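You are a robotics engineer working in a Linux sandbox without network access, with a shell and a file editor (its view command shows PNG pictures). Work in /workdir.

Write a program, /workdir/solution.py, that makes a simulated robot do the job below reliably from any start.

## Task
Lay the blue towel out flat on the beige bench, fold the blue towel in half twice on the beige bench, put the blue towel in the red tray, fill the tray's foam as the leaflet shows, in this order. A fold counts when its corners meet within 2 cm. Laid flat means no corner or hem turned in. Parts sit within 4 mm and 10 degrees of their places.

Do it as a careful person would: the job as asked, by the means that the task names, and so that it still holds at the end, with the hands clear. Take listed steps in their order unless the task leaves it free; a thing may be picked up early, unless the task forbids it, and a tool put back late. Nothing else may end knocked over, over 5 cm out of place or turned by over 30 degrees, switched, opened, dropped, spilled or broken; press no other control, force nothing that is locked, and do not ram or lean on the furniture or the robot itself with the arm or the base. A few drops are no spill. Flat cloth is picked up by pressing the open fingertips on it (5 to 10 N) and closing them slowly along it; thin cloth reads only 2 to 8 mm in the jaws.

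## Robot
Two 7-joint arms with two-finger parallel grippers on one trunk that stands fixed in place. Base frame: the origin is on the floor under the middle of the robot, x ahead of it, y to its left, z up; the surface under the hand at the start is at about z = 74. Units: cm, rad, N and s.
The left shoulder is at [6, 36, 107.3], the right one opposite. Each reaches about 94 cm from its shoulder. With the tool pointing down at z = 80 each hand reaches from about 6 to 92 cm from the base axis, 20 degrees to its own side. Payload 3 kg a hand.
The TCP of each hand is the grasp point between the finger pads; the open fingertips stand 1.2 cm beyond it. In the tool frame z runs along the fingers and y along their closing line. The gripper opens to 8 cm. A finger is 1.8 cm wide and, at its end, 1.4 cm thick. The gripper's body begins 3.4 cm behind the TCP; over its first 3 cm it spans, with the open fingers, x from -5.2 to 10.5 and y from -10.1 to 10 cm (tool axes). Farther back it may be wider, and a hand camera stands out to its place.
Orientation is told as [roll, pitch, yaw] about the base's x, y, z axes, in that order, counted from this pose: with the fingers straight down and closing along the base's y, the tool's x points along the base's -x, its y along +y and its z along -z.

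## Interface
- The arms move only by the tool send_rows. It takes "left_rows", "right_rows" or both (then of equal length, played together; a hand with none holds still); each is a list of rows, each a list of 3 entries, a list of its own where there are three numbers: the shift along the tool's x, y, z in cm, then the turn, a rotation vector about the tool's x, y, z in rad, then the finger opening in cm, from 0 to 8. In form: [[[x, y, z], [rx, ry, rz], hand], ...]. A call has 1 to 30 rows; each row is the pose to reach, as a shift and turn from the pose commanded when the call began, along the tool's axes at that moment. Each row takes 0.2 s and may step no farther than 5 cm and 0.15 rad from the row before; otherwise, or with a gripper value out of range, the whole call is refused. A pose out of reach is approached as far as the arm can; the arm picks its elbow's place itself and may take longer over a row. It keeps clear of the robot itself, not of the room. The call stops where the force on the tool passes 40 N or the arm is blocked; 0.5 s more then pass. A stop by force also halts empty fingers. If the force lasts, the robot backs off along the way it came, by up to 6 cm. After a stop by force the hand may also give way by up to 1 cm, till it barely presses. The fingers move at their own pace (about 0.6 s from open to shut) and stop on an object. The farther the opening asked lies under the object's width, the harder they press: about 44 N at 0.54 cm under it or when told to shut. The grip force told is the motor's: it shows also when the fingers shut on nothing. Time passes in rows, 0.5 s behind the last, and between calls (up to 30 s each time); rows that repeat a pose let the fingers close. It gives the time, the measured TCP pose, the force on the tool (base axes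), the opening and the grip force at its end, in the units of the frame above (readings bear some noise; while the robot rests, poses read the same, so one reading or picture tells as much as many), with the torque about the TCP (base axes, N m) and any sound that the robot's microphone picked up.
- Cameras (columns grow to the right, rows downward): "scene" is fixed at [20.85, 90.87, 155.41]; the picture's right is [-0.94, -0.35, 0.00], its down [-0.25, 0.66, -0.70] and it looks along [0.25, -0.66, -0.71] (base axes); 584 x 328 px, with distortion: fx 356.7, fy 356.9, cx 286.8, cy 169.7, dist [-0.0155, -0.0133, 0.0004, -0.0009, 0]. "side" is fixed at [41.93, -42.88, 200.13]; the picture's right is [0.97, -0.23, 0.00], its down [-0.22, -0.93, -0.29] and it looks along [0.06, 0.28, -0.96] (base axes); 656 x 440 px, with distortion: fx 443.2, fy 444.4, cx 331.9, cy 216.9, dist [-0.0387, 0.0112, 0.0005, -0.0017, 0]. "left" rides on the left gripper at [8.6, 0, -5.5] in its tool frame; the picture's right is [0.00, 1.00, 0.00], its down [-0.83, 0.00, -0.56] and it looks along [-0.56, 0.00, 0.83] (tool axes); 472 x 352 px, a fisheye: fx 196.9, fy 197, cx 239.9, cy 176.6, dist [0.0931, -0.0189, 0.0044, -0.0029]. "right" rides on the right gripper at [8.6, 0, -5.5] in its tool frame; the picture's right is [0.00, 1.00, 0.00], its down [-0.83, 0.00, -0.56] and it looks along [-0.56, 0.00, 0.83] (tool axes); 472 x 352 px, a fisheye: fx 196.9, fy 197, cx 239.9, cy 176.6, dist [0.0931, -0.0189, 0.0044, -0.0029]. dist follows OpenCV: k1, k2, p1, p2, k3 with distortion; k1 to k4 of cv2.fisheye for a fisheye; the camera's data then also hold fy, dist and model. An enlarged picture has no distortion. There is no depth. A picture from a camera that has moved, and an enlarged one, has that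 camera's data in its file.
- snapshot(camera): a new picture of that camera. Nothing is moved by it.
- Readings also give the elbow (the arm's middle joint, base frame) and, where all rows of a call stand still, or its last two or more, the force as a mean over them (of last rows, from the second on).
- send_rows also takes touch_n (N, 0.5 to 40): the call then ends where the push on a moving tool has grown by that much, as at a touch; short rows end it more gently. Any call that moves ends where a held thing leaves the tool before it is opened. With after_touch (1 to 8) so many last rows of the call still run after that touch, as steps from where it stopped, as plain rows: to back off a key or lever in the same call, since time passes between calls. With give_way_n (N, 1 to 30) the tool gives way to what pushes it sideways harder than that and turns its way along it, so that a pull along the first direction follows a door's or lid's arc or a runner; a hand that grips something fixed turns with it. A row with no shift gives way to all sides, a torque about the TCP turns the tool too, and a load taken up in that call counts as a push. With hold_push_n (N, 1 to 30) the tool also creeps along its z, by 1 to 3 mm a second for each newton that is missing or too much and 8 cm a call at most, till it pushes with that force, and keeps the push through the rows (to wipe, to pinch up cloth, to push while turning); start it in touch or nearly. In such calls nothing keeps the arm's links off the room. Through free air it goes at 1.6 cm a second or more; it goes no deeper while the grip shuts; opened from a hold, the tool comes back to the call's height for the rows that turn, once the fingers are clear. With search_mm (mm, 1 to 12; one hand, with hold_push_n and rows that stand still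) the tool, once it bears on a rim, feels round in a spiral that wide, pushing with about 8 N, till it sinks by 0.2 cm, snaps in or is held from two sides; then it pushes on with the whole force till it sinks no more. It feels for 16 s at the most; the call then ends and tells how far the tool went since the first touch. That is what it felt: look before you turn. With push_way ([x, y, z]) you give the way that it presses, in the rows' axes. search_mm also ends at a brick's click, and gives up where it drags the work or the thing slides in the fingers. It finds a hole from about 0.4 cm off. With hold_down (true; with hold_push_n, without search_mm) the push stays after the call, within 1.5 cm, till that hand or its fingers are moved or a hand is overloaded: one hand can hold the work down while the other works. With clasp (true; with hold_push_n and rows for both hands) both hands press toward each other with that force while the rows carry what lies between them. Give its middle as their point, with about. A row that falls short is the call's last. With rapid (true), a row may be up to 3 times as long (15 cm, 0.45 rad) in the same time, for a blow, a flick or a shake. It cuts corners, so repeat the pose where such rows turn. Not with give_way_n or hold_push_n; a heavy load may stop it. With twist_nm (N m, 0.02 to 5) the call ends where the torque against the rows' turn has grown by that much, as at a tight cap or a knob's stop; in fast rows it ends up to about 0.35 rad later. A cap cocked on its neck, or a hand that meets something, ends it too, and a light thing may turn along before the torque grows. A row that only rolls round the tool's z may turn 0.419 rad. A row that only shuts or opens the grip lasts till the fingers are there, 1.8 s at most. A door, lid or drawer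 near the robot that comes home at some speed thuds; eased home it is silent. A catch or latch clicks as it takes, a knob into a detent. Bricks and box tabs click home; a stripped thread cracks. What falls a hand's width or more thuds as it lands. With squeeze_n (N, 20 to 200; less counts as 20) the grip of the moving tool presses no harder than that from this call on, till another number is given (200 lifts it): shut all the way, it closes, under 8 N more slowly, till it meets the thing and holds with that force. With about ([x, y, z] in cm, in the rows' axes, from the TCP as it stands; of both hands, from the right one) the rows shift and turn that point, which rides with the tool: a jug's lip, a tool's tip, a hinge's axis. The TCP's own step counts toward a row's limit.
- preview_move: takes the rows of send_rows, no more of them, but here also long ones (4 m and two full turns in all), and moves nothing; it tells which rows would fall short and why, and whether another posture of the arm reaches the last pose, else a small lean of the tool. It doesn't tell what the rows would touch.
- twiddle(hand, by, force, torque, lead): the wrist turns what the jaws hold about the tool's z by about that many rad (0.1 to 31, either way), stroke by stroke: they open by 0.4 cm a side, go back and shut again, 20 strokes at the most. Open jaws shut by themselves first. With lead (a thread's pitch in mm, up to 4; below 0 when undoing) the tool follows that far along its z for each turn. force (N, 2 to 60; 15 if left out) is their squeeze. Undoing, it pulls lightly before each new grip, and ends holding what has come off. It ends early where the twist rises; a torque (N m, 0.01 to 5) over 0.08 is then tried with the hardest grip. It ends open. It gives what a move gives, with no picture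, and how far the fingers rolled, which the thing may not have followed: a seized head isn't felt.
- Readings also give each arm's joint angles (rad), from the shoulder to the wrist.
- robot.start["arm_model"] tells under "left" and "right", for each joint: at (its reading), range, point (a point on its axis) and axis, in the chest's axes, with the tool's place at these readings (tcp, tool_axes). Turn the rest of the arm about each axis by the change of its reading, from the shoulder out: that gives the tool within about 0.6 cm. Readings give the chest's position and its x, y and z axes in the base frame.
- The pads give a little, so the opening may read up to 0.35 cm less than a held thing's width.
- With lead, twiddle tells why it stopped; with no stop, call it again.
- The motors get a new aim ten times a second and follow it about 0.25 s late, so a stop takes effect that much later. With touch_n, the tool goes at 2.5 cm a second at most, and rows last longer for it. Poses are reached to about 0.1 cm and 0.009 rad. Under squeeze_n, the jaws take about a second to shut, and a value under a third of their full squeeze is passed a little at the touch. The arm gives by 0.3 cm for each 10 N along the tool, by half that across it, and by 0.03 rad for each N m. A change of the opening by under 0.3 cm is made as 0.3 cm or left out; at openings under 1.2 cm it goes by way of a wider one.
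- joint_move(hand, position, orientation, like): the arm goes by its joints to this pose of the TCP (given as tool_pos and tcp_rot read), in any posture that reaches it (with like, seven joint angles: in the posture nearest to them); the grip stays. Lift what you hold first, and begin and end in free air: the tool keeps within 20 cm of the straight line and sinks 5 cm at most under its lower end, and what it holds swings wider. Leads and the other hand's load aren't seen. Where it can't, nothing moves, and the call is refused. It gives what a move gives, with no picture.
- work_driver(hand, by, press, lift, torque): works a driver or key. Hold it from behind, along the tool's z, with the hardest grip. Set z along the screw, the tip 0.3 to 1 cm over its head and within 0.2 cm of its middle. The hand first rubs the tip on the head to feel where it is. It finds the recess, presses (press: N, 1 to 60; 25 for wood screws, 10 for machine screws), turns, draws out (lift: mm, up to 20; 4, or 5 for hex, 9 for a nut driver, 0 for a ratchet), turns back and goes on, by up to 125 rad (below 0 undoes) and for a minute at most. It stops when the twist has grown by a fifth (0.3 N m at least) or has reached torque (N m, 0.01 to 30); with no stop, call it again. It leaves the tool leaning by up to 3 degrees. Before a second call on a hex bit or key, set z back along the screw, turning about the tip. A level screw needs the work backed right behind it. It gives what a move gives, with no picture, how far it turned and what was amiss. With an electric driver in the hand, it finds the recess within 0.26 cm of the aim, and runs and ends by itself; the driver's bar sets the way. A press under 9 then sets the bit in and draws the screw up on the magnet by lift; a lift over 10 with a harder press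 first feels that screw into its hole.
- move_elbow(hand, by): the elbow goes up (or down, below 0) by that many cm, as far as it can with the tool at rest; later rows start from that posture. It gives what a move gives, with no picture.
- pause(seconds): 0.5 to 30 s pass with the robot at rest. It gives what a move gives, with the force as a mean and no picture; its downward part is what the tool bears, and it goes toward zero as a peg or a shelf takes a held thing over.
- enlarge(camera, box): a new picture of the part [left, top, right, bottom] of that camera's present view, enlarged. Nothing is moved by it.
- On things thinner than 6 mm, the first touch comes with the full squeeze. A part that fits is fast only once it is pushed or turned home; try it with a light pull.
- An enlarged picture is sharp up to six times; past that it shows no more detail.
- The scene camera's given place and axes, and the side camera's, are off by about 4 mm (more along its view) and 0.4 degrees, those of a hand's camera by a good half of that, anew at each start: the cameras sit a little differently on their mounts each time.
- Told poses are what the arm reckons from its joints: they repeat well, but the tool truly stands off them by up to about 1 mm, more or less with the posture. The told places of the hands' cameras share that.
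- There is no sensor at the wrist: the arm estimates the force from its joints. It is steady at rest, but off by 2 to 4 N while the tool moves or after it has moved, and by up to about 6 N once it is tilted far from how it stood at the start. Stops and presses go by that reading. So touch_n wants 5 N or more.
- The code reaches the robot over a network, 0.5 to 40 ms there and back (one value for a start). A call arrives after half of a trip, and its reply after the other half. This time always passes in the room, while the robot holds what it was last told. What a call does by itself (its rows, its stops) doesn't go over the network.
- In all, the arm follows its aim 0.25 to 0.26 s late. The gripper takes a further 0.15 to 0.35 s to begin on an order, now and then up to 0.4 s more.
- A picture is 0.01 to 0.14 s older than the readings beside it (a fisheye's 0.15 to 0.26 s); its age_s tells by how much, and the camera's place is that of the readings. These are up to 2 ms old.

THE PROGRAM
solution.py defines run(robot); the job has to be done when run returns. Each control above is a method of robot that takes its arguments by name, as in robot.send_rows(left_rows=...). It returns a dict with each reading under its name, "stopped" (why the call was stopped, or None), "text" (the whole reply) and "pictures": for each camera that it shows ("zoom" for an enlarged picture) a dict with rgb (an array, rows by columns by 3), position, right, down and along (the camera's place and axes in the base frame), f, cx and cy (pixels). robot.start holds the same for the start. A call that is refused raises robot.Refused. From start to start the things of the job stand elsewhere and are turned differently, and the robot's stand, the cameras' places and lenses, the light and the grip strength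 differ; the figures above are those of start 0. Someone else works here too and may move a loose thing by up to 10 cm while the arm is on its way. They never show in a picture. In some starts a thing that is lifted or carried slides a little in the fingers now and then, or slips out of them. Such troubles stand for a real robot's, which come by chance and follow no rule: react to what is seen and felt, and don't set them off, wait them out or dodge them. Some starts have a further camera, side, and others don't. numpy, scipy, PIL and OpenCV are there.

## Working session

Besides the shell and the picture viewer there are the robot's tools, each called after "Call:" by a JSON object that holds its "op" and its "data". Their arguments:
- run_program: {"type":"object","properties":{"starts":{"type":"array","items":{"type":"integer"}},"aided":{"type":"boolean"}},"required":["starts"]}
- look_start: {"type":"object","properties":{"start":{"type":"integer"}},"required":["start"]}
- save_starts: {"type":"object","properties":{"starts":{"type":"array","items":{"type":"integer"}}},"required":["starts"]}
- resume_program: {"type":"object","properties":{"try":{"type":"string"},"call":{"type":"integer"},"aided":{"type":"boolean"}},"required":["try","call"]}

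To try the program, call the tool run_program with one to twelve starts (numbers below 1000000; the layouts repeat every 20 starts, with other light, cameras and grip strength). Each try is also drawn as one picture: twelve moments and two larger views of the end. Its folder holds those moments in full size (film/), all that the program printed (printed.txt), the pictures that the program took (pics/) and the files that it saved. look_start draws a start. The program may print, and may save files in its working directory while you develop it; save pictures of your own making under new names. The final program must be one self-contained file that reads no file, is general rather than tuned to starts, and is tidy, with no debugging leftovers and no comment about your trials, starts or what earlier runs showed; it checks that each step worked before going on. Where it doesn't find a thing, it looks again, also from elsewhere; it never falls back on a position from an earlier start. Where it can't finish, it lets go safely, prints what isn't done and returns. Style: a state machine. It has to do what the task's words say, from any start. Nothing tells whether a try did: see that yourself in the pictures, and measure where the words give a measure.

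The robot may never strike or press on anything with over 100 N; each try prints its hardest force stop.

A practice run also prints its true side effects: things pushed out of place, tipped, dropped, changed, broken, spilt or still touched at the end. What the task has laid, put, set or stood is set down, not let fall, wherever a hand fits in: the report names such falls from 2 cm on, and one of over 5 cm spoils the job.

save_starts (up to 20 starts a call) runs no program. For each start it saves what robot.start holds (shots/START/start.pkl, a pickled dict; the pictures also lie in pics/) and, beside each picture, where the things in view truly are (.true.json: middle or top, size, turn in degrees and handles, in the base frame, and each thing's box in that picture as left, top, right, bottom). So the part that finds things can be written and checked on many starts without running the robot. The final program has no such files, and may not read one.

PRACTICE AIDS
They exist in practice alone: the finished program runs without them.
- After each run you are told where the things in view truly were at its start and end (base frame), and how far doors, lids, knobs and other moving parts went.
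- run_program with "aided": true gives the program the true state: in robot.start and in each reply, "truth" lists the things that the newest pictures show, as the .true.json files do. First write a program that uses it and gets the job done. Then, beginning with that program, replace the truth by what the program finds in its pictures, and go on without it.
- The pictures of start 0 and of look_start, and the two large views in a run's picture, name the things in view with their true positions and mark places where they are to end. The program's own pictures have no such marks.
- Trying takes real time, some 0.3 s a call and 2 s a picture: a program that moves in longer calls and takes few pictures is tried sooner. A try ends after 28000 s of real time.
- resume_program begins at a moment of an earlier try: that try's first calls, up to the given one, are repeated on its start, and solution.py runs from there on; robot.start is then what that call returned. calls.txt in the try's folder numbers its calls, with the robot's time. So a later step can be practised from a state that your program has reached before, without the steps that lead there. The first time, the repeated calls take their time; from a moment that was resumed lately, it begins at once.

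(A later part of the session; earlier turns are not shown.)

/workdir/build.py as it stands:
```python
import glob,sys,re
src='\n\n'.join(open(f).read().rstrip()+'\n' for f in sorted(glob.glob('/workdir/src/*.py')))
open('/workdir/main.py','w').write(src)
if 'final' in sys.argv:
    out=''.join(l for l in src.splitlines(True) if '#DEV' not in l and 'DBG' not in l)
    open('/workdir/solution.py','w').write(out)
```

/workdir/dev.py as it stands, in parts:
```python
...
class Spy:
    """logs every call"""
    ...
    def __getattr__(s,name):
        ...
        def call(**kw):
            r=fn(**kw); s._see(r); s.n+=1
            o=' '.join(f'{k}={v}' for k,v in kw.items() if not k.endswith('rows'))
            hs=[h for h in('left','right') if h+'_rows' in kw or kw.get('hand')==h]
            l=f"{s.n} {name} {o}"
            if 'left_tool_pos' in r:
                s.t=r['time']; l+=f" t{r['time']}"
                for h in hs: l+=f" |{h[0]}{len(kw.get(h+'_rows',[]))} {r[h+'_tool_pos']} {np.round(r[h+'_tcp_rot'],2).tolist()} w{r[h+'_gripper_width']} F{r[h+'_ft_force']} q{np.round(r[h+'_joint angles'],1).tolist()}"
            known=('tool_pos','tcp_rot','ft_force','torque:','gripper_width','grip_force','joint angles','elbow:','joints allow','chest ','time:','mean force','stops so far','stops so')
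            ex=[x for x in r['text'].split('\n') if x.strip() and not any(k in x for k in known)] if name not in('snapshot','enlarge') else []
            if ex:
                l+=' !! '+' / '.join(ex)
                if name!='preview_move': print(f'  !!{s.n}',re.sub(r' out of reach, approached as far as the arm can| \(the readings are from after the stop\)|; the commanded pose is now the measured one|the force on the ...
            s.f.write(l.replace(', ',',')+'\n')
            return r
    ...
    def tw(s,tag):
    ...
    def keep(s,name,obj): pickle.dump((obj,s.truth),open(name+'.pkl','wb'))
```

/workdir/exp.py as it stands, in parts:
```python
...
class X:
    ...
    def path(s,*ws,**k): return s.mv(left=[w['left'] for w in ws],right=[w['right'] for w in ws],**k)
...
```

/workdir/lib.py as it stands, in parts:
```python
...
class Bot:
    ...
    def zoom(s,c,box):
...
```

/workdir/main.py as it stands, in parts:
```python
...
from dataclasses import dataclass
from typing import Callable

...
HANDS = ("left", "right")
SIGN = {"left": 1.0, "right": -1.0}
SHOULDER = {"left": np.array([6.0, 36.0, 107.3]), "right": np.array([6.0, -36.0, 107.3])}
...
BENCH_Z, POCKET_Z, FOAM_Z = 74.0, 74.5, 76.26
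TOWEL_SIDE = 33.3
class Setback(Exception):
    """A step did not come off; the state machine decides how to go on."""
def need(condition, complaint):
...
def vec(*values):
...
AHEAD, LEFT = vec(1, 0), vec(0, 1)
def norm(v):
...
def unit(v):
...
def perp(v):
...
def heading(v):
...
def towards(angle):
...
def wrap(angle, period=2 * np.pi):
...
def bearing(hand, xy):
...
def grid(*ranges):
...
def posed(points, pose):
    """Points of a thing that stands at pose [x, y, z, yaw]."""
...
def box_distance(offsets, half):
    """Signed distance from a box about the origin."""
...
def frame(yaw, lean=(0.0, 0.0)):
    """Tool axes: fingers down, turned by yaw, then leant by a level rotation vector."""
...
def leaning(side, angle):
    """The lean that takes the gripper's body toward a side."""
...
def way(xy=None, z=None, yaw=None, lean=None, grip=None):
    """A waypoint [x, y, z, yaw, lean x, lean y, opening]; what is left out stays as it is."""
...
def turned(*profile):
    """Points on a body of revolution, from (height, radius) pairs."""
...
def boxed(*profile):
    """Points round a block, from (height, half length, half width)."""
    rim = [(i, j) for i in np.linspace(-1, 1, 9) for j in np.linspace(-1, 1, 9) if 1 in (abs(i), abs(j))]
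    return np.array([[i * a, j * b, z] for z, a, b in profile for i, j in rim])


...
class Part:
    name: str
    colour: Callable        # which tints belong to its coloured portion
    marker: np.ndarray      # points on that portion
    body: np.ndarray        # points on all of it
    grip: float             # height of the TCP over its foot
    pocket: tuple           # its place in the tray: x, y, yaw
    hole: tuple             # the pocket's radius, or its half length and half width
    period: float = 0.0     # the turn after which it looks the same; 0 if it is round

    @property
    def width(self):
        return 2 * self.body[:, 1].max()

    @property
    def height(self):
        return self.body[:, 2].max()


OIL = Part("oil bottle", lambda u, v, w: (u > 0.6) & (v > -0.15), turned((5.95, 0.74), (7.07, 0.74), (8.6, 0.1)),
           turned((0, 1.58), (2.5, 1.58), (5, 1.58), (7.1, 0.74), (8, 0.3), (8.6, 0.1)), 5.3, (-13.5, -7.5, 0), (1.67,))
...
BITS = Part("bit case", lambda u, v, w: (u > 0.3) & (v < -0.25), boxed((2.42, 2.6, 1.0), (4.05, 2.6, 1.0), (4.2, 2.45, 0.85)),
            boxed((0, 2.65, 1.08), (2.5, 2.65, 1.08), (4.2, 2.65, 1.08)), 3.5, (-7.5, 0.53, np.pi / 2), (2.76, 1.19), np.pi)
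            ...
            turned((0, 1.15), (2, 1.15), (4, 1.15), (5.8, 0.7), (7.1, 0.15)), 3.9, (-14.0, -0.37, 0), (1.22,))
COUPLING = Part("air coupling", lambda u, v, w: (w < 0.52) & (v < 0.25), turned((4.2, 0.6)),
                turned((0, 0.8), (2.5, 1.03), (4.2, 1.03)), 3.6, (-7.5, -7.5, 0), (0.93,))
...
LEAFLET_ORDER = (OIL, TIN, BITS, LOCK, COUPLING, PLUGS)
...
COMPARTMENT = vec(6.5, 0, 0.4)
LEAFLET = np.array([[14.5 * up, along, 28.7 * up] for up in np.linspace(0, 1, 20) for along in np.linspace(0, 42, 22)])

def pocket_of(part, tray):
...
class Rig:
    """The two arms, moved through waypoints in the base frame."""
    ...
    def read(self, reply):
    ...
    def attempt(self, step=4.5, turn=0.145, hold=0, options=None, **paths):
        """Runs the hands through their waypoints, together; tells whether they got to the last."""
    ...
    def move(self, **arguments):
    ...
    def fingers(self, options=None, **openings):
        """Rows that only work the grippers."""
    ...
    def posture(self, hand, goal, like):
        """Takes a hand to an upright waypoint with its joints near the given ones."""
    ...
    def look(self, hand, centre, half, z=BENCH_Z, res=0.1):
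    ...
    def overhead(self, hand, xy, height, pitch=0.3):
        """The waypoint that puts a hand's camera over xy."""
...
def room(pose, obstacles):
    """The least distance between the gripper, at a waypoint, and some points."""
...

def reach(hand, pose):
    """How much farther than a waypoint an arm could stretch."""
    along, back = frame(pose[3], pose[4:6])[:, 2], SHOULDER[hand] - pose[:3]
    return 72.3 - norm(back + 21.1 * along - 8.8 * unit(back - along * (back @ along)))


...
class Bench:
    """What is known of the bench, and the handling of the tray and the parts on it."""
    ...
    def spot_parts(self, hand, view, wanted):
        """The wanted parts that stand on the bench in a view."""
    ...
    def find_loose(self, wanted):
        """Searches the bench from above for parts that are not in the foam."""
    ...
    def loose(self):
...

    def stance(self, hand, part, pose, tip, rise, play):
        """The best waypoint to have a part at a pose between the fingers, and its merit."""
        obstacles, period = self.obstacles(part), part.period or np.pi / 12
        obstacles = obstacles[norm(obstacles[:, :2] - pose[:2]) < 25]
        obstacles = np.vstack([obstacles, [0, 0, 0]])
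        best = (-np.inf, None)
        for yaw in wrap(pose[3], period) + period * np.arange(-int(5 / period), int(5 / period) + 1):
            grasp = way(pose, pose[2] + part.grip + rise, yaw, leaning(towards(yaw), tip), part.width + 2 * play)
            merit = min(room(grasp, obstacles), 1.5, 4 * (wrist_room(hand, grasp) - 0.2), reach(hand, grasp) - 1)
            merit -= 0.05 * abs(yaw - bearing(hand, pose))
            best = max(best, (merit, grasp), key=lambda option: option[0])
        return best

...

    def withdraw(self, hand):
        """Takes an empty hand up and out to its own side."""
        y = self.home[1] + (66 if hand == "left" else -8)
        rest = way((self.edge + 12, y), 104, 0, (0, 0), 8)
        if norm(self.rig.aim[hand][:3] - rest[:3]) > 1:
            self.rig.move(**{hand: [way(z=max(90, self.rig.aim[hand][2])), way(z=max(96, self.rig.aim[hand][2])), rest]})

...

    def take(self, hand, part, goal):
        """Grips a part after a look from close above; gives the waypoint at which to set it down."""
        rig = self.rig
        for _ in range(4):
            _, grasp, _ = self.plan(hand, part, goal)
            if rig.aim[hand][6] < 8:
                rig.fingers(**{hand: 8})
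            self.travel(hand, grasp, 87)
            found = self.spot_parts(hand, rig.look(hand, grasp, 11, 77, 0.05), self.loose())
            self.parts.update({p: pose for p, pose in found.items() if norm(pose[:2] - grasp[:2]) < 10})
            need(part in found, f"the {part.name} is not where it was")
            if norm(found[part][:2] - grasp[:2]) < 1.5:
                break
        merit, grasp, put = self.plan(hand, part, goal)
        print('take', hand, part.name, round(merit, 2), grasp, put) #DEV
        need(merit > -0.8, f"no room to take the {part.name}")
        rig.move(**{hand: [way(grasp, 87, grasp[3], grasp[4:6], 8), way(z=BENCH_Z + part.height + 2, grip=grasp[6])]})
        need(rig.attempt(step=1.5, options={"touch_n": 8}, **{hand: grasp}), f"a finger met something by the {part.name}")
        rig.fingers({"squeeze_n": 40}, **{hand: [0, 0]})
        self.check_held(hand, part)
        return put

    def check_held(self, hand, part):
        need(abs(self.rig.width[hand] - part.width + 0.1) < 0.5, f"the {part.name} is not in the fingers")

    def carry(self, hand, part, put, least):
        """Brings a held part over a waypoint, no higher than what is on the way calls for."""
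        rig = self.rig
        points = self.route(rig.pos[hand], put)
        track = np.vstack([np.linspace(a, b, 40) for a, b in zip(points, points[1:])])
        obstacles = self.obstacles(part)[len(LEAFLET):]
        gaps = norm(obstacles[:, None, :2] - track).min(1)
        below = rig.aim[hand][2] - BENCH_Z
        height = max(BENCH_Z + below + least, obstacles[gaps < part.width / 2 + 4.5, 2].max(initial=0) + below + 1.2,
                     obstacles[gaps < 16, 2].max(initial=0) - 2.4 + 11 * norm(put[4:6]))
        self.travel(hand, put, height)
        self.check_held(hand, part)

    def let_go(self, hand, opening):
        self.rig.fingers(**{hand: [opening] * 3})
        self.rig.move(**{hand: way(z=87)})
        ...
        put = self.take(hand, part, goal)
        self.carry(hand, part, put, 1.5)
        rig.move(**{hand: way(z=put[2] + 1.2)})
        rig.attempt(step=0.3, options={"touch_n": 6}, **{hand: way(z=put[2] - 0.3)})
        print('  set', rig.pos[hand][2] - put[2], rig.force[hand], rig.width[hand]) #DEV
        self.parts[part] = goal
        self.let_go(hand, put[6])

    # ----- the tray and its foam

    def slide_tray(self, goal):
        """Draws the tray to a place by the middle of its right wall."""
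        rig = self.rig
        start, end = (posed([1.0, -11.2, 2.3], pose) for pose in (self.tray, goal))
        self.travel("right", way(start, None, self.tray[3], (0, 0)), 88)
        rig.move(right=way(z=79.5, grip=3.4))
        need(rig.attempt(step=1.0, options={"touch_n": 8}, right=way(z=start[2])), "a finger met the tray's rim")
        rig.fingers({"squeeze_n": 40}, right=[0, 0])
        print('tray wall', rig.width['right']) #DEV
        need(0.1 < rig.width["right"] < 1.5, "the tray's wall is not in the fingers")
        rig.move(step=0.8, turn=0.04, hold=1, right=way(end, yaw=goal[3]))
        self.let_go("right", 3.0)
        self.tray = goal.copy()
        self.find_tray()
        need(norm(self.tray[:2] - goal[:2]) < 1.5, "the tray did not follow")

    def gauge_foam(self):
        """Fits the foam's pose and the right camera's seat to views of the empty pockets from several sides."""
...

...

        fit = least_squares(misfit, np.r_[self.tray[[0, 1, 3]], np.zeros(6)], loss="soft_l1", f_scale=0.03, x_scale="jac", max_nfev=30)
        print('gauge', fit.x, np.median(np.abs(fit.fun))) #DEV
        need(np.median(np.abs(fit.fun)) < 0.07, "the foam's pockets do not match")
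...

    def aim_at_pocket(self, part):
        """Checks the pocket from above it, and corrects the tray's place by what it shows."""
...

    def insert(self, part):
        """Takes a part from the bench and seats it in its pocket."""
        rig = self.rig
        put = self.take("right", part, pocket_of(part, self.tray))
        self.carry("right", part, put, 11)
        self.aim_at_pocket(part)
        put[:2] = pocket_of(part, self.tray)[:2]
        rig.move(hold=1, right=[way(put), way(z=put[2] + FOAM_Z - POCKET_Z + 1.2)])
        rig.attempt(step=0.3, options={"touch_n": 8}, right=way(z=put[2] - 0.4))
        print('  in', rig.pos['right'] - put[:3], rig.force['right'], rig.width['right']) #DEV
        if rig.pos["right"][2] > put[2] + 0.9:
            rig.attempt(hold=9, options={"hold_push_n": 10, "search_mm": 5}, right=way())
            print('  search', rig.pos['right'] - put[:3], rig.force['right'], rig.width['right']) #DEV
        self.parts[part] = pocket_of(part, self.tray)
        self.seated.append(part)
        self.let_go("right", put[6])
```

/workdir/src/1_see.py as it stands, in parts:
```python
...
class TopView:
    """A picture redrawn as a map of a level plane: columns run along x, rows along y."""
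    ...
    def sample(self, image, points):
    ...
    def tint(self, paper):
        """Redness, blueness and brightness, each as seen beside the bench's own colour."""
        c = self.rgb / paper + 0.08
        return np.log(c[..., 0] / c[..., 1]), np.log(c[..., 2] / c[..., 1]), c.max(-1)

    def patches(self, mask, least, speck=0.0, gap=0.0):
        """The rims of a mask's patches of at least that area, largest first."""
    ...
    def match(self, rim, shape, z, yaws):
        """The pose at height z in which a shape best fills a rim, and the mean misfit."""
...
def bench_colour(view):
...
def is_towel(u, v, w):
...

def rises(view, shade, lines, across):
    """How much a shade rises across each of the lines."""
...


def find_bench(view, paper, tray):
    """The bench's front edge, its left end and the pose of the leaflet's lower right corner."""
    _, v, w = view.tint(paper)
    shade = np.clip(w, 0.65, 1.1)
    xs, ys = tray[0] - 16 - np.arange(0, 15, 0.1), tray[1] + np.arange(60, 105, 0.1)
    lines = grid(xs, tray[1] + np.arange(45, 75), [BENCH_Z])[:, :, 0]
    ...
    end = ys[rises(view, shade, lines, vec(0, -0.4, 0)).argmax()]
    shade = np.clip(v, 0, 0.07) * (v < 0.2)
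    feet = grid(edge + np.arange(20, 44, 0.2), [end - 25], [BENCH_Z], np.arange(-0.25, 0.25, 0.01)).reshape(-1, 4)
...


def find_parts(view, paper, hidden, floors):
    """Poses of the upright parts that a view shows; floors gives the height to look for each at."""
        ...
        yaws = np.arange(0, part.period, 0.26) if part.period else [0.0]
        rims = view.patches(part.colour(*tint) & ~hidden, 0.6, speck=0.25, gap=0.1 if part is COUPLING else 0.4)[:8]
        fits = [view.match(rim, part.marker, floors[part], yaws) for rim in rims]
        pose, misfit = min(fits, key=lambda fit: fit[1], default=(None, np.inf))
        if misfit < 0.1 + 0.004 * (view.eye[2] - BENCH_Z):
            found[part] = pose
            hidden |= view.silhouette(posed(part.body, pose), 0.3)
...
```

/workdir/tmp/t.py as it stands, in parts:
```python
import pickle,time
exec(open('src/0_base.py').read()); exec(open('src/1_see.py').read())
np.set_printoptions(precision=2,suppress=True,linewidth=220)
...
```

View /workdir/tmp/a.png

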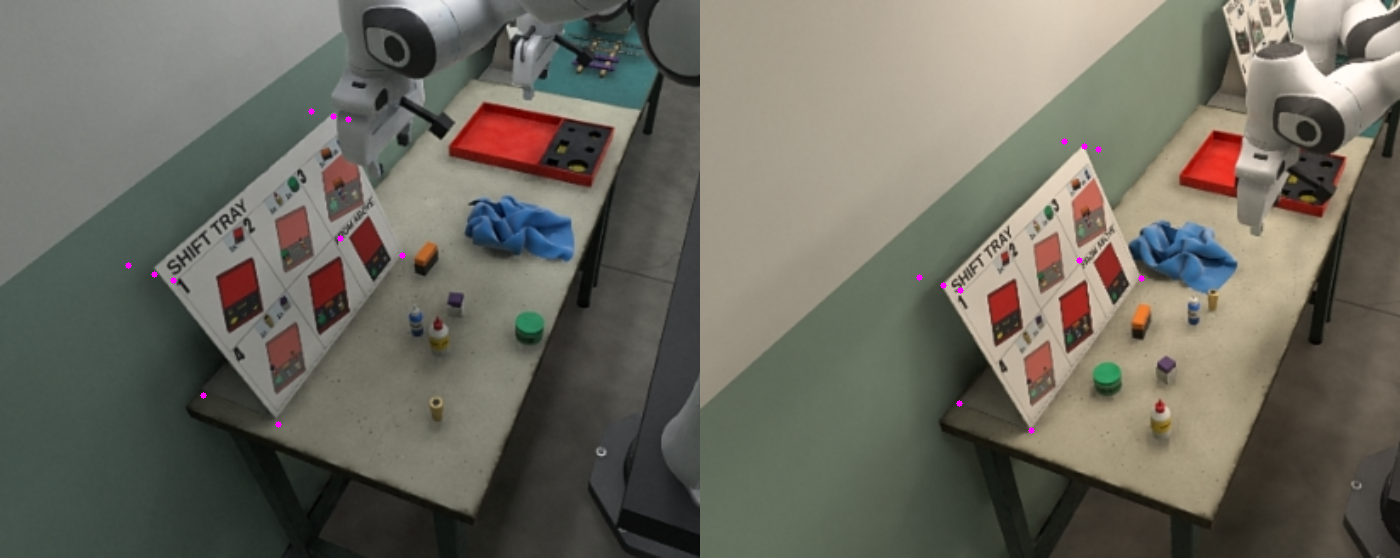

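```bash
cd /workdir; python - <<'E'
s=open('src/0_base.py').read()
s=s.replace('[[14.5 * up,','[[10.2 * up,')
s=s.replace('(w < 0.52) & (v < 0.25),','w < 0.66,')
s=s.replace('''    rim = [(i, j) for i in np.linspace(-1, 1, 9) for j in np.linspace(-1, 1, 9) if 1 in (abs(i), abs(j))]
''','''    steps = np.linspace(-1, 1, 5 + int(1.5 * profile[0][1]))
    rim = [(i, j) for i in steps for j in steps if 1 in (abs(i), abs(j))]
''')
s=s.replace('''    @property
    def width(self):
        return 2 * self.body[:, 1].max()
''','''    def width(self, twist=0.0):
        return 2 * (self.body[:, :2] @ perp(towards(twist))).max()
''')
open('src/0_base.py','w').write(s)

s=open('src/1_see.py').read()
s=s.replace('''        """Redness, blueness and brightness, each as seen beside the bench's own colour."""
        c = self.rgb / paper + 0.08
        return np.log(c[..., 0] / c[..., 1]), np.log(c[..., 2] / c[..., 1]), c.max(-1)
''','''        """Redness and blueness beside the bench's own colour, and brightness beside the pixel's surroundings."""
        c = self.rgb / paper + 0.08
        around = cv2.morphologyEx(c.max(-1), cv2.MORPH_CLOSE, np.ones((int(1.7 / self.res) | 1,) * 2))
        return np.log(c[..., 0] / c[..., 1]), np.log(c[..., 2] / c[..., 1]), c.max(-1) / around
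''')
s=s.replace('''    _, v, w = view.tint(paper)
    shade = np.clip(w, 0.65, 1.1)
''','''    shade = np.clip((view.rgb / paper).max(-1), 0.57, 1.0)
''').replace('''    shade = np.clip(v, 0, 0.07)''','''    v = view.tint(paper)[1]
    shade = np.clip(v, 0, 0.07)''')
s=s.replace('''gap=0.1 if part is COUPLING else 0.4)[:8]
        fits = [view.match(rim, part.marker, floors[part], yaws) for rim in rims]
''','''gap=0.1 if part is COUPLING else 0.4)
        fits = [view.match(rim, part.marker, floors[part], yaws) for rim in rims if np.ptp(rim, axis=0).max() < 12]
        if part is COUPLING:
            fits = [fit for fit in fits if is_brass(*(view.sample(c, posed(turned((4.2, 0.85)), fit[0])) for c in tint)).mean() > 0.6]
''')
s=s.replace('''def rises(''','''def is_brass(u, v, w):
    return (u > -0.05) & (u < 0.3) & (v < -0.06) & (w > 0.7)


def rises(''')
open('src/1_see.py','w').write(s)

s=open('src/2_rig.py').read()
a=s.index('def reach(')
s=s[:a]+'''def stretch_of(hand, pose):
    """From an arm's shoulder to its wrist, at a waypoint."""
    along, back = frame(pose[3], pose[4:6])[:, 2], SHOULDER[hand] - pose[:3]
    return 8.8 * unit(back - along * (back @ along)) - 21.1 * along - back


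def in_reach(hand, pose):
    """A waypoint, leant as much as it takes for the arm to be neither at full stretch nor folded up."""
    pose = pose.copy()
    for _ in range(20):
        span = norm(stretch_of(hand, pose))
        if 24 < span < 71.3:
            break
        pose[4:6] += leaning(SHOULDER[hand][:2] - pose[:2], 0.04 if span > 50 else -0.04)
    return pose


def strain(hand, pose):
    """A penalty for a waypoint near the limits of an arm with its elbow up."""
    turn, span = SIGN[hand] * (pose[3] - bearing(hand, pose)), norm(stretch_of(hand, pose)[:2])
    return 0.05 * abs(turn) + 20 * max(0, turn - 1.9, -3.4 - turn) + 0.3 * max(0, 24 - span) + max(0, span - 69.5)
'''
open('src/2_rig.py','w').write(s)

s=open('src/3_parts.py').read()
a=s.index('    def stance('); b=s.index('    def withdraw(')
s=s[:a]+'''    def stance(self, hand, part, pose, hold, play):
        """The best waypoint to have a part at a pose between the fingers: (merit, room, waypoint)."""
        twist, tip, rise = hold
        obstacles, period = self.obstacles(part), part.period or np.pi / 12
        obstacles = obstacles[np.argsort(norm(obstacles[:, :2] - pose[:2]))[:900]]
        options = []
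        for yaw in wrap(pose[3] + twist, period) + period * np.arange(-int(5 / period), int(5 / period) + 1):
            grasp = way(pose, pose[2] + part.grip + rise, yaw, leaning(towards(yaw), tip), part.width(twist) + 2 * play)
            if strain(hand, grasp) < 8:
                clear = room(grasp, obstacles)
                options.append((min(clear, 1.5, 3 * clear) - strain(hand, grasp), clear, grasp))
        return max(options, key=lambda option: option[0], default=(-np.inf, -np.inf, None))

    def plan(self, hand, part, goal):
        """Waypoints to take a part and to set it down at a goal, and the least room at either."""
        plans = []
        for hold in product((0, np.pi / 2) if part is BITS else (0,), (0, 0.3, -0.3) if part is not OIL else (0, 0.2),
                            (0, 0.45) if part.height < 5 else (0,)):
            take, put = self.stance(hand, part, self.parts[part], hold, 0.8), self.stance(hand, part, goal, hold, 0.45)
            plans.append((take[0] + put[0] - np.abs(hold) @ [0.3, 3, 1], take[2], put[2], min(take[1], put[1])))
        return max(plans, key=lambda plan: plan[0])[1:]

    def free_spot(self, hand, part, xs, ys):
        """A handy place in a region that keeps a part away from the others."""
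        spots = grid(np.arange(*xs), np.arange(*ys)).reshape(-1, 2)
        gaps = [norm(spots - pose[:2]) - 3 * (OIL in (part, other)) for other, pose in self.parts.items() if other is not part]
        merit = np.minimum(np.min(gaps, 0), 10) - 0.03 * norm(spots - self.parts[part][:2])
        merit -= 0.5 * np.maximum(37 - norm(spots - SHOULDER[hand][:2]), 0)
        return vec(*spots[merit.argmax()], BENCH_Z, 0)

    def track(self, hand, goal, obstacles, radius):
        """Level points to a goal, over the bench and, where that is cheap, round what stands on it."""
        start = self.rig.aim[hand][:2]
        vias = grid(self.edge + np.arange(4, 28, 3), np.linspace(start[1], goal[1], 7)).reshape(-1, 2)
        sheet, best = posed(LEAFLET[:22], self.leaflet)[:, :2], (np.inf, None)
        for via in ((start + goal[:2]) / 2, *vias):
            line = np.vstack([np.linspace(a, b, 2 + int(norm(b - a) / 2.5))[1:] for a, b in ((start, via), (via, goal[:2]))])
            tops = ((norm(line[:, None] - obstacles[:, :2]) < radius) * (obstacles[:, 2] - BENCH_Z)).max(1)
            toll = 1 + 0.6 * tops + np.maximum(35 - norm(line - SHOULDER[hand][:2]), 0)
            toll += np.maximum(10 - norm(line[:, None] - sheet).min(1), 0)
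            cost = toll @ norm(np.diff(line, axis=0, prepend=[start]))
            best = min(best, (cost, np.vstack([start, line])), key=lambda option: option[0])
        return best[1]

    def travel(self, hand, goal, lowest, part=None):
        """Takes a hand, and the part in it, over a waypoint: at the lowest height, or as much higher as is needed."""
        start, obstacles = self.rig.aim[hand], self.obstacles(part)
        below, radius = (start[2] - self.parts[part][2], part.body[:, 0].max() + 3) if part else (0, 0)
        line = self.track(hand, goal, obstacles[len(LEAFLET)::3], radius)
        run = np.r_[0, np.cumsum(norm(np.diff(line, axis=0)) + 1e-3)]
        poses = start + np.outer(run / run[-1], goal - start)
        poses[:, :2], poses[:, 2], poses[:, 6] = line, lowest, self.rig.width[hand]
        for pose in poses:
            pose[2] = max(lowest, obstacles[norm(obstacles[:, :2] - pose[:2]) < radius, 2].max(initial=0) + below + 1.2)
            if part and box_distance(pose[:2] - self.tray[:2], (20, 14)) < 0:
                pose[2] = max(pose[2], BENCH_Z + below + 4.2)
            while room(pose, obstacles) < 1.2 and pose[2] < lowest + 14:
                pose[2] += 1
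        poses[:, 2] = (poses[:, 2] - 0.8 * np.abs(run[:, None] - run)).max(1)
        poses[:, 2], poses[:, 6] = np.maximum(poses[:, 2], start[2] - 0.8 * run), start[6]
        poses = [*poses[:-1], *(in_reach(hand, pose) for pose in poses[-1:])] if part else [in_reach(hand, pose) for pose in poses]
        self.rig.move(hold=1, **{hand: poses if part else [poses[0], *poses[::-2][::-1], way(z=lowest)]})

'''+s[b:]
s=s.replace("poses = [*poses[:-1], *(in_reach(hand, pose) for pose in poses[-1:])] if part else [in_reach(hand, pose) for pose in poses]\n        self.rig.move(hold=1, **{hand: poses if part else [poses[0], *poses[::-2][::-1], way(z=lowest)]})",
 "if not part:\n            poses = [poses[0], *(in_reach(hand, pose) for pose in poses[:0:-2][::-1]), way(z=lowest)]\n        self.rig.move(step=4.9, hold=1, **{hand: poses})")
a=s.index('    def take('); b=s.index('    # ----- the tray and its foam')
s=s[:a]+'''    def take(self, hand, part, goal):
        """Grips a part after a look from close above; gives the waypoint at which to set it down."""
        rig = self.rig
        grasp, put, clear = self.plan(hand, part, goal)
        for _ in range(4):
            need(grasp is not None and put is not None, f"the {part.name} is out of reach")
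            rig.aim[hand][6] = 8
            self.travel(hand, way(grasp, 87, grasp[3], grasp[4:6] * (hand == "left"), 8), 87)
            view = rig.look(hand, grasp, 8, 77, 0.05)
            found = self.spot_parts(hand, view, self.loose())
            need(part in found, f"the {part.name} is not where it was")
            self.parts.update({p: pose for p, pose in found.items() if p is part or norm(pose[:2] - grasp[:2]) < 7})
            rims = view.patches(is_towel(*view.tint(self.paper[hand])), 15)
            self.heap = np.vstack([self.heap[:0], *(np.c_[rim, np.full(len(rim), z)][::8] for rim in rims for z in (76.5, 78.5))])
            before, (grasp, put, clear) = grasp, self.plan(hand, part, goal)
            if norm(grasp[:2] - before[:2]) < 1.5 and abs(grasp[3] - before[3]) < 0.6:
                break
        print('take', hand[0], part.name[:3], '%.1f' % clear, np.round(grasp[:6], 1), np.round(put[3], 1), end=' ') #DEV
        need(clear > -0.5, f"no room to take the {part.name}")
        rig.move(**{hand: [way(grasp, 87, grasp[3], grasp[4:6], 8), way(z=BENCH_Z + part.height + 2, grip=grasp[6])]})
        need(rig.attempt(step=1.5, options={"touch_n": 8}, **{hand: grasp}), f"a finger met something by the {part.name}")
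        rig.fingers({"squeeze_n": 60}, **{hand: [0, 0]})
        self.check_held(hand, part, put)
        return put

    def check_held(self, hand, part, put):
        need(abs(self.rig.width[hand] - put[6] + 1) < 0.5, f"the {part.name} is not in the fingers")

    def let_go(self, hand, opening):
        self.rig.fingers(**{hand: [opening] * 3})
        self.rig.move(**{hand: in_reach(hand, self.rig.aim[hand] * [1, 1, 0, 1, 1, 1, 1] + [0, 0, 87, 0, 0, 0, 0])})

    def shift(self, hand, part, goal):
        """Sets a part down elsewhere on the bench."""
        rig = self.rig
        put = self.take(hand, part, goal)
        self.travel(hand, put, put[2] + 1.2, part)
        self.check_held(hand, part, put)
        if rig.aim[hand][2] > put[2] + 1.5:
            rig.move(**{hand: way(z=put[2] + 1.2)})
        rig.attempt(step=0.3, options={"touch_n": 6}, **{hand: way(z=put[2] - 0.3)})
        print('set %.2f' % (rig.pos[hand][2] - put[2]), rig.width[hand]) #DEV
        self.parts[part] = goal
        self.let_go(hand, put[6])

'''+s[b:]
s=s.replace('''self.travel("right", way(start, None, self.tray[3], (0, 0)), 88)''','''self.travel("right", way(start, 88, self.tray[3], (0, 0), 8), 88)''').replace("        print('tray wall', rig.width['right']) #DEV\n","")
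a=s.index('    def aim_at_pocket(')
s=s[:a]+'''    def insert(self, part):
        """Takes a part from the bench and seats it in its pocket."""
        rig = self.rig
        put = self.take("right", part, pocket_of(part, self.tray))
        self.travel("right", put, put[2] + 0.7, part)
        self.check_held("right", part, put)
        rig.move(hold=1, right=way(z=put[2] + FOAM_Z - POCKET_Z + 1.0))
        rig.attempt(step=0.3, options={"touch_n": 8}, right=way(z=put[2] - 0.4))
        print('in', rig.pos['right'] - put[:3], rig.width['right']) #DEV
        if rig.pos["right"][2] > put[2] + 0.9:
            rig.attempt(hold=9, options={"hold_push_n": 10, "search_mm": 5}, right=way())
            print('  search', rig.pos['right'] - put[:3], rig.force['right'], rig.width['right']) #DEV
        self.parts[part] = pocket_of(part, self.tray)
        self.seated.append(part)
        self.let_go("right", put[6])
'''
s=s.replace("print('gauge', fit.x, np.median(np.abs(fit.fun)))","print('gauge', fit.x, '%.3f' % np.median(np.abs(fit.fun)))")
s=s.replace("            rig.aim[hand][6] = 8\n","            if rig.aim[hand][6] < 8:\n                rig.fingers(**{hand: 8})\n")
open('src/3_parts.py','w').write(s)
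s=open('src/0_base.py').read(); s=s.replace('from typing','from itertools import product\nfrom typing'); open('src/0_base.py','w').write(s)
s=open('dev.py').read()
s=s.replace("if name!='preview_move': print(","if name!='preview_move' and 'changed by as much' not in ex[0] and 'since the first touch' not in ex[0]: print(")
s+='''
def load(f):
    import json,cv2
    c=json.load(open(f[:-3]+'json')); c={k:(np.array(v) if isinstance(v,list) else v) for k,v in c.items()}; c['rgb']=cv2.imread(f)[...,::-1].copy(); return c
'''
open('dev.py','w').write(s)
E
python build.py; cat > tmp/v.py <<'E'
import pickle,sys,json,glob,time; sys.path.insert(0,'.')
import main; from main import *
from dev import load
T=pickle.load(open('data/truth.pkl','rb'))
for d in sorted(glob.glob('runs/038*')):
    n=int(d.split('start')[1])%20; fs=sorted(glob.glob(d+'/pics/*zoom.png')); t=T[n]; tray=vec(*t['red tray']['centre'][:2])
    paper=bench_colour(TopView(load(fs[1]),tray+[0,65],(29,36))); c=t['air coupling']['centre']; print(n,end=' ')
    for f in fs[2:6]:
        v=TopView(load(f),tray+[0,62],(24,30),77,.07); t0=time.time(); F=find_parts(v,paper,~v.seen,{COUPLING:74})
        for p,q in F.items(): print('| %.1f'%norm(q[:2]-c[:2]),np.array([np.median(v.sample(x,posed(turned((4.2,.85)),q))) for x in v.tint(paper)]),end='')
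    print(' %.1fs'%(time.time()-t0))
for n in range(20):
    cam=pickle.load(open('data/survey%d.pkl'%n,'rb'))['parts']; t=T[n]; tray=vec(*t['red tray']['centre'][:2]); v=TopView(cam,tray+[0,62],(24,30),77,.1); F=find_parts(v,bench_colour(v),~v.seen,{COUPLING:74}); print([round(norm(q[:2]-t['air coupling']['centre'][:2]),1) for q in F.values()],end='')
for n in(22,44,66,89,111,137):
    d=pickle.load(open('data/close%d.pkl'%n,'rb')); t=d['T']; paper=bench_colour(TopView(d['parts'][0],(d['o'][0]+20,d['o'][1]+55),(30,40))); c=t['air coupling']['centre']
    v=TopView(d['air coupling'][0],c,9,77,.05); print([q[:2]-c[:2] for q in find_parts(v,paper,~v.seen,{COUPLING:74}).values()],end='')
E
python tmp/v.py
```

```text
1 | 0.5 [ 0.09 -0.27  0.99] 0.1s
4 | 0.1 [ 0.11 -0.33  0.93]| 0.1 [ 0.11 -0.33  0.93] 0.3s
5 | 0.4 [ 0.09 -0.27  1.  ] 0.2s
11 | 0.2 [ 0.09 -0.25  1.  ]| 0.3 [ 0.09 -0.25  1.  ]| 0.3 [ 0.1  -0.25  1.  ]| 0.3 [ 0.1  -0.26  1.  ] 0.3s
18 | 0.2 [ 0.13 -0.31  1.  ] 0.2s
19  0.1s
[0.6][0.1][0.4][0.4][0.2][0.5][0.2][0.6][0.2][0.4][0.3][][0.1][0.5][0.5][0.2][][][0.1][0.1][array([ 0.11, -0.02])][array([-0.07, -0.2 ])][array([-0.12, -0.02])][array([-0.3 , -0.18])][array([ 0.22, -0.08])][array([ 0.11, -0.  ])]
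```

```bash
cd /workdir; sed -i 's/(v < -0.06) & (w > 0.7)/(v < -0.11) \& (w > 0.7)/' src/1_see.py; sed -i 's/w < 0.66,/w < 0.72,/' src/0_base.py; python build.py; python tmp/v.py
cat > src/4_towel.py <<'E'
# ---------------------------------------------------------------- the towel's outline

def evened(rim):
    """A rim smoothed, anticlockwise, in steps of 0.2 cm."""
    if cv2.contourArea(rim.astype(np.float32), True) < 0:
        rim = rim[::-1]
    rim = gaussian_filter1d(rim, 1.5, axis=0, mode="wrap")
    rim = np.vstack([rim, rim[:1]])
    run = np.r_[0, np.cumsum(norm(np.diff(rim, axis=0)))]
    return np.stack([np.interp(np.arange(0, run[-1], 0.2), run, rim[:, k]) for k in (0, 1)], 1)


def area(rim):
    return cv2.contourArea(rim.astype(np.float32))


def bends(rim, span):
    a, b = rim - np.roll(rim, span, 0), np.roll(rim, -span, 0) - rim
    return np.arctan2(a[:, 0] * b[:, 1] - a[:, 1] * b[:, 0], (a * b).sum(1))


def tips(rim):
    sharp = bends(rim, 5)
    return [i for i in range(len(rim)) if sharp[i] > 0.5 and sharp[i] == sharp.take(range(i - 6, i + 7), mode="wrap").max()]


def hems(rim):
    """Stretches of the rim that may be a whole hem, best first: (score, first index, last index)."""
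    sharp, wide = bends(rim, 5), bends(rim, 12)
    found = []
    for i, j in product(tips(rim), repeat=2):
        count = (j - i) % len(rim)
        if 110 < count < 190:
            between = sharp.take(range(i + 8, i + count - 7), mode="wrap")
            rough = (np.maximum(-between - 0.2, 0) + np.maximum(between - 0.6, 0)).sum()
            score = sum(min(wide[k], 1.5) + 0.5 * min(sharp[k], 1.3) for k in (i, j))
            found.append((score - 0.2 * abs(count * 0.2 - 32) - 0.2 * rough, i, j))
    return sorted(found, reverse=True)


def chord(rim, point, direction):
    """Where a line through a point leaves the rim, backward and forward, as distances along it."""
    along = (rim[np.abs((rim - point) @ perp(direction)) < 0.4] - point) @ direction
    need(len(along) > 1 and np.ptp(along) > 2, "the towel is not where its outline suggests")
    middle = (along.min() + along.max()) / 2
    return along[along < middle].mean(), along[along > middle].mean()


class Rectangle:
    """The rectangle along the sides of a rim; u points roughly ahead and v to the left."""

    def __init__(self, rim):
        self.rim = rim
        self.centre, _, angle = cv2.minAreaRect(rim.astype(np.float32))
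        self.u = towards(wrap(np.radians(angle), np.pi / 2))
        for _ in range(2):
            sides = []
            for d in (self.u, perp(self.u), -self.u, -perp(self.u)):
                out, along = (rim - self.centre) @ d, (rim - self.centre) @ perp(d)
                side = (out > 0.3 * out.max()) & (np.abs(along) < 0.33 * np.ptp(along))
                sides.append(np.polyfit(along[side], out[side], 1) if side.sum() > 5 else (0, out.max()))
            slope, out = np.transpose(sides)
            self.centre = self.centre + self.u * (out[0] - out[2]) / 2 + perp(self.u) * (out[1] - out[3]) / 2
            self.u = towards(heading(self.u) - np.median(slope))
        self.v, self.size = perp(self.u), out[:2] + out[2:]


# ---------------------------------------------------------------- handling the towel

ELBOW_OUT = (-0.7, 1.1, 1.4, 2.1, -1.1, 1.4, -0.3)
ELBOW_UP = (0.0, 0.1, 0.0, 2.1, 0.0, 0.9, 0.0)
ABREAST = {"left": -np.pi / 2, "right": np.pi / 2}
PRESS_Z = BENCH_Z + 1.1


class Towel:
    """The two-handed work on the towel."""

    def __init__(self, rig, bench):
        self.rig, self.bench = rig, bench
        self.centre = self.lane = None

    def ready(self, like):
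        """Puts the arms, well above the bench, in a posture."""
        for hand in HANDS:
            self.rig.move(**{hand: way(z=max(92, self.rig.aim[hand][2]), grip=8)})
            goal = way((self.bench.edge + 17, self.bench.home[1] + 25 + SIGN[hand] * 22), 104, ABREAST[hand] * (like is ELBOW_OUT))
            self.rig.posture(hand, goal, like)

    def view(self, half=21, height=116):
        """The towel's rim as seen from above."""
        rig, bench = self.rig, self.bench
        rig.move(**{h: way(z=max(86, rig.aim[h][2])) for h in HANDS})
        rig.move(left=[way((min(rig.aim["left"][0], bench.edge + 20), max(rig.aim["left"][1], self.lane + 18)), 96),
                       way((max(46, bench.edge + 10), self.lane + 36), 108, -0.6, (0, 0), 8)])
        for _ in range(3):
            rig.move(hold=1, right=rig.overhead("right", (min(self.centre[0] - 2, bench.edge + 22), self.centre[1]), height))
            view = rig.look("right", self.centre, half, BENCH_Z + 0.2)
            rims = view.patches(is_towel(*view.tint(bench.paper["right"])), 30)
            if rims:
                middle = (rims[0].min(0) + rims[0].max(0)) / 2
                whole = np.abs(rims[0] - self.centre).max() < half + 0.5
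                self.centre = middle
                if whole:
                    self.last = view #DEV
                    return evened(rims[0])
            half, height = half + 6, min(height + 8, 126)
        raise Setback("the towel is not in sight")

    def pair(self, centre, z, span, across=LEFT, yaws=None, splay=0.0):
        """Waypoints for both hands, a span apart along a line that points to the left one."""
        return {h: way(centre + SIGN[h] * across * span / 2, z, yaws and yaws[h], leaning(SIGN[h] * across, splay)) for h in HANDS}

    def sweep(self, *pairs, **arguments):
        """Moves both hands, with the towel, through pairs of waypoints."""
        paths = {h: [in_reach(h, np.where(np.isnan(p[h]), self.rig.aim[h], p[h])) for p in pairs] for h in HANDS}
        self.rig.move(**paths, **arguments)

    def press(self, grasps, depth=0.0):
        """Brings open fingertips down on the towel."""
        rig = self.rig
        for hand in sorted(grasps, reverse=True):
            goal = np.r_[grasps[hand][:2], 83, grasps[hand][3:]]
            side = [way((min(goal[0], self.bench.edge + 16), max(goal[1] + 10, self.lane + 18)), 96, goal[3], goal[4:6], goal[6])]
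            rig.move(**{hand: (side if hand == "left" and rig.aim[hand][2] > 100 else []) + [goal]})
        heights = {h: PRESS_Z - depth + 0.7 * norm(g[4:6]) for h, g in grasps.items()}
        rig.move(**{h: [way(z=z + 2), way(z=z + 0.9)] for h, z in heights.items()})
        rig.attempt(step=0.25, hold=1, **{h: way(z=z) for h, z in heights.items()})
        print('  press', [(round(rig.pos[h][2], 2), round(rig.force[h][2])) for h in grasps], end='') #DEV

    def pinch(self, grasps):
        """Gathers a ridge of cloth between the fingers and lifts it a little."""
        rig = self.rig
        self.press(grasps)
        rig.fingers({"squeeze_n": 200}, **{h: [*np.linspace(g[6], 1.4, 5)[1:], 0, 0, 0] for h, g in grasps.items()})
        if max(rig.width[h] for h in grasps) > 0.9:
            rig.fingers(**{h: 0 for h in grasps})
        rig.attempt(step=1.0, **{h: way(z=BENCH_Z + 4.5) for h in grasps})
        print(' lifted', [rig.width[h] for h in grasps]) #DEV
        need(min(rig.width[h] for h in grasps) > 0.12, "a hand missed the towel")

    def tauten(self, centre, z, span, tries, splay=0.0):
        """Draws the hands apart till the towel pulls; gives the span just short of that."""
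        rig = self.rig
        self.sweep(self.pair(centre, z, span, splay=splay), hold=2)
        slack = rig.force["right"][1] - rig.force["left"][1]
        for _ in range(tries):
            span += 0.6
            self.sweep(self.pair(centre, z, span, splay=splay), hold=1)
            if rig.force["right"][1] - rig.force["left"][1] - slack > 4.5:
                break
        print('  span %.1f' % span) #DEV
        return span - 0.6

    def spread(self, rim, choice):
        """Lifts the towel by the ends of a hem and draws it out on the bench toward the robot."""
        rig, edge = self.rig, self.bench.edge
        found = hems(rim)
        need(found, "no hem of the towel shows")
        _, i, j = found[min(choice, len(found) - 1)]
        grasps = {}
        for hand, (k, sense) in zip(HANDS, sorted(((i, 1), (j, -1)), key=lambda end: -rim[end[0], 1])):
            along = unit(rim[(k + sense * 22) % len(rim)] - rim[(k + sense * 3) % len(rim)])
            yaw = ABREAST[hand] + wrap(heading(along) - ABREAST[hand])
            grasps[hand] = way(rim[k] + 1.8 * along + 1.5 * sense * perp(along), None, yaw, (0, 0), 4.0)
        self.pinch(grasps)
        rig.move(**{h: way(z=86) for h in HANDS})
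        at = lambda x: vec(edge + x, self.lane)
        self.sweep(self.pair(at(24), 109, 25, yaws=ABREAST))
        span = self.tauten(at(24), 109, 26.4, 8)
        self.sweep(self.pair(at(38), 106, span), hold=3)
        self.sweep(*(self.pair(at(x), z, span) for x, z in ((37, 103), (31, 99), (12, 79), (7, 76.2))), step=2.5)
        self.release_hem()
        self.centre = at(20)

    def release_hem(self):
        rig = self.rig
        rig.attempt(step=0.3, **{h: way(z=PRESS_Z + 0.2) for h in HANDS})
        rig.attempt(hold=2, **{h: [way(rig.aim[h][:2] - AHEAD * 2.2 * k, grip=4.4 * k) for k in np.linspace(0.2, 1, 5)] for h in HANDS})
E
cat > src/5_job.py <<'E'
# ---------------------------------------------------------------- the job

class Job:
    """The states of the job; each does its step and names the next."""

    def __init__(self, robot):
        self.rig = Rig(robot)
        self.bench = Bench(self.rig)
        self.towel = Towel(self.rig, self.bench)

    def survey(self):
        self.bench.survey()
        return "clear"

    def clear(self):
        """Stands the parts that are in the towel's way farther off."""
        bench = self.bench
        bench.find_loose(bench.loose())
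        limit = bench.home[1] + 55
        for part in sorted(bench.parts, key=lambda p: -p.height):
            if bench.parts[part][1] - part.width() / 2 < limit:
                spot = bench.free_spot("left", part, (bench.edge + 4, bench.leaflet[0] - 7), (limit + 4, bench.end - 4))
                bench.shift("left", part, spot)
        bench.withdraw("left")
        return "make_room"

    def make_room(self):
        bench, towel = self.bench, self.towel
        bench.slide_tray(bench.home - vec(0, 4.5, 0, 0))
        side = bench.tray[1] + 11.5
        towel.lane = (side + min(bench.leaflet[1], side + 39)) / 2
        towel.centre = vec(bench.edge + 22, side + 24)
        towel.ready(ELBOW_OUT)
        return "spread"
E
python build.py; cat > devrun.py <<'E'
import sys,traceback,pickle,os
import main
from main import *
from dev import Spy
def guard(robot,go):
    r=Spy(robot)
    try:
        j=Job(r); j.r=r; go(j,r)
    except Setback as e: print('ABORT',e)
    except Exception: print(traceback.format_exc())
def save(j,r):
    b,t=j.bench,j.towel
    S=dict(aim={h:a.copy() for h,a in j.rig.aim.items()},trim=j.rig.trim,mount=j.rig.mount,bench={k:v for k,v in vars(b).items() if k not in('rig','parts','seated')},parts={p.name:q for p,q in b.parts.items()},seated=[p.name for p in b.seated],towel=dict(centre=t.centre,lane=t.lane))
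    pickle.dump(S,open('state%d.pkl'%r.n,'wb')); return '@%d t%.0f'%(r.n,r.t)
def restore(j,run,n):
    S=pickle.load(open('/workdir/runs/%s_start%d/state%d.pkl'%(run,j.r.no,n),'rb')); P={p.name:p for p in LEAFLET_ORDER}
    j.rig.aim,j.rig.trim,j.rig.mount=S['aim'],S['trim'],S['mount']; vars(j.bench).update(S['bench']); vars(j.towel).update(S['towel'])
    j.bench.parts={P[k]:q for k,q in S['parts'].items()}; j.bench.seated=[P[k] for k in S['seated']]
def variant(V):
    p='/workdir/tmp/count'; n=int(open(p).read()); open(p,'w').write(str(n+1)); print('variant',n,V[n%len(V)]); return V[n%len(V)]
def flatinfo(j,r,tag,rim):
    R=Rectangle(rim); r.tw(tag); r.keep(tag,(rim,j.towel.last.rgb.astype(np.uint8),j.towel.last.origin))
    C=[R.centre+R.u*a*R.size[0]/2+R.v*b*R.size[1]/2 for a,b in((-1,1),(-1,-1),(1,-1),(1,1))]
    print('   size',R.size,'area %.3f'%(area(rim)/TOWEL_SIDE**2),'gaps',np.array([norm(rim-c).min() for c in C]),'c',R.centre-[r.edge,j.towel.lane],'%.2f'%heading(R.u),save(j,r)); return R
E
cat > solution.py <<'E'
import sys
sys.path.insert(0,'/workdir')
from devrun import *
def run(robot): guard(robot,go)
def go(j,r):
    j.survey(); j.clear(); j.make_room(); t=j.towel; print('lane',t.lane-r.ty,j.bench.leaflet[:2]-r.o[:2])
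    rim=t.view(); r.tw('heap'); print(save(j,r)); t.spread(rim,0); flatinfo(j,r,'flat',t.view())
E
```

```text
1 | 0.5 [ 0.09 -0.26  0.98] 0.1s
4 | 0.1 [ 0.11 -0.33  0.93]| 0.1 [ 0.11 -0.33  0.93] 0.2s
5 | 0.4 [ 0.09 -0.27  1.  ] 0.1s
11 | 0.2 [ 0.1  -0.25  1.  ]| 0.3 [ 0.1  -0.25  1.  ]| 0.3 [ 0.1  -0.25  1.  ]| 0.3 [ 0.1  -0.25  1.  ] 0.2s
18 | 0.2 [ 0.13 -0.31  1.  ] 0.2s
19  0.1s
[0.6][0.1][0.4][0.4][0.2][0.5][0.2][0.6][0.2][0.4][0.3][][0.1][0.4][0.5][0.2][0.2][][0.1][0.1][array([ 0.12, -0.01])][array([-0.07, -0.19])][array([-0.11, -0.02])][array([-0.3 , -0.18])][array([ 0.21, -0.08])][array([ 0.11, -0.01])]
```

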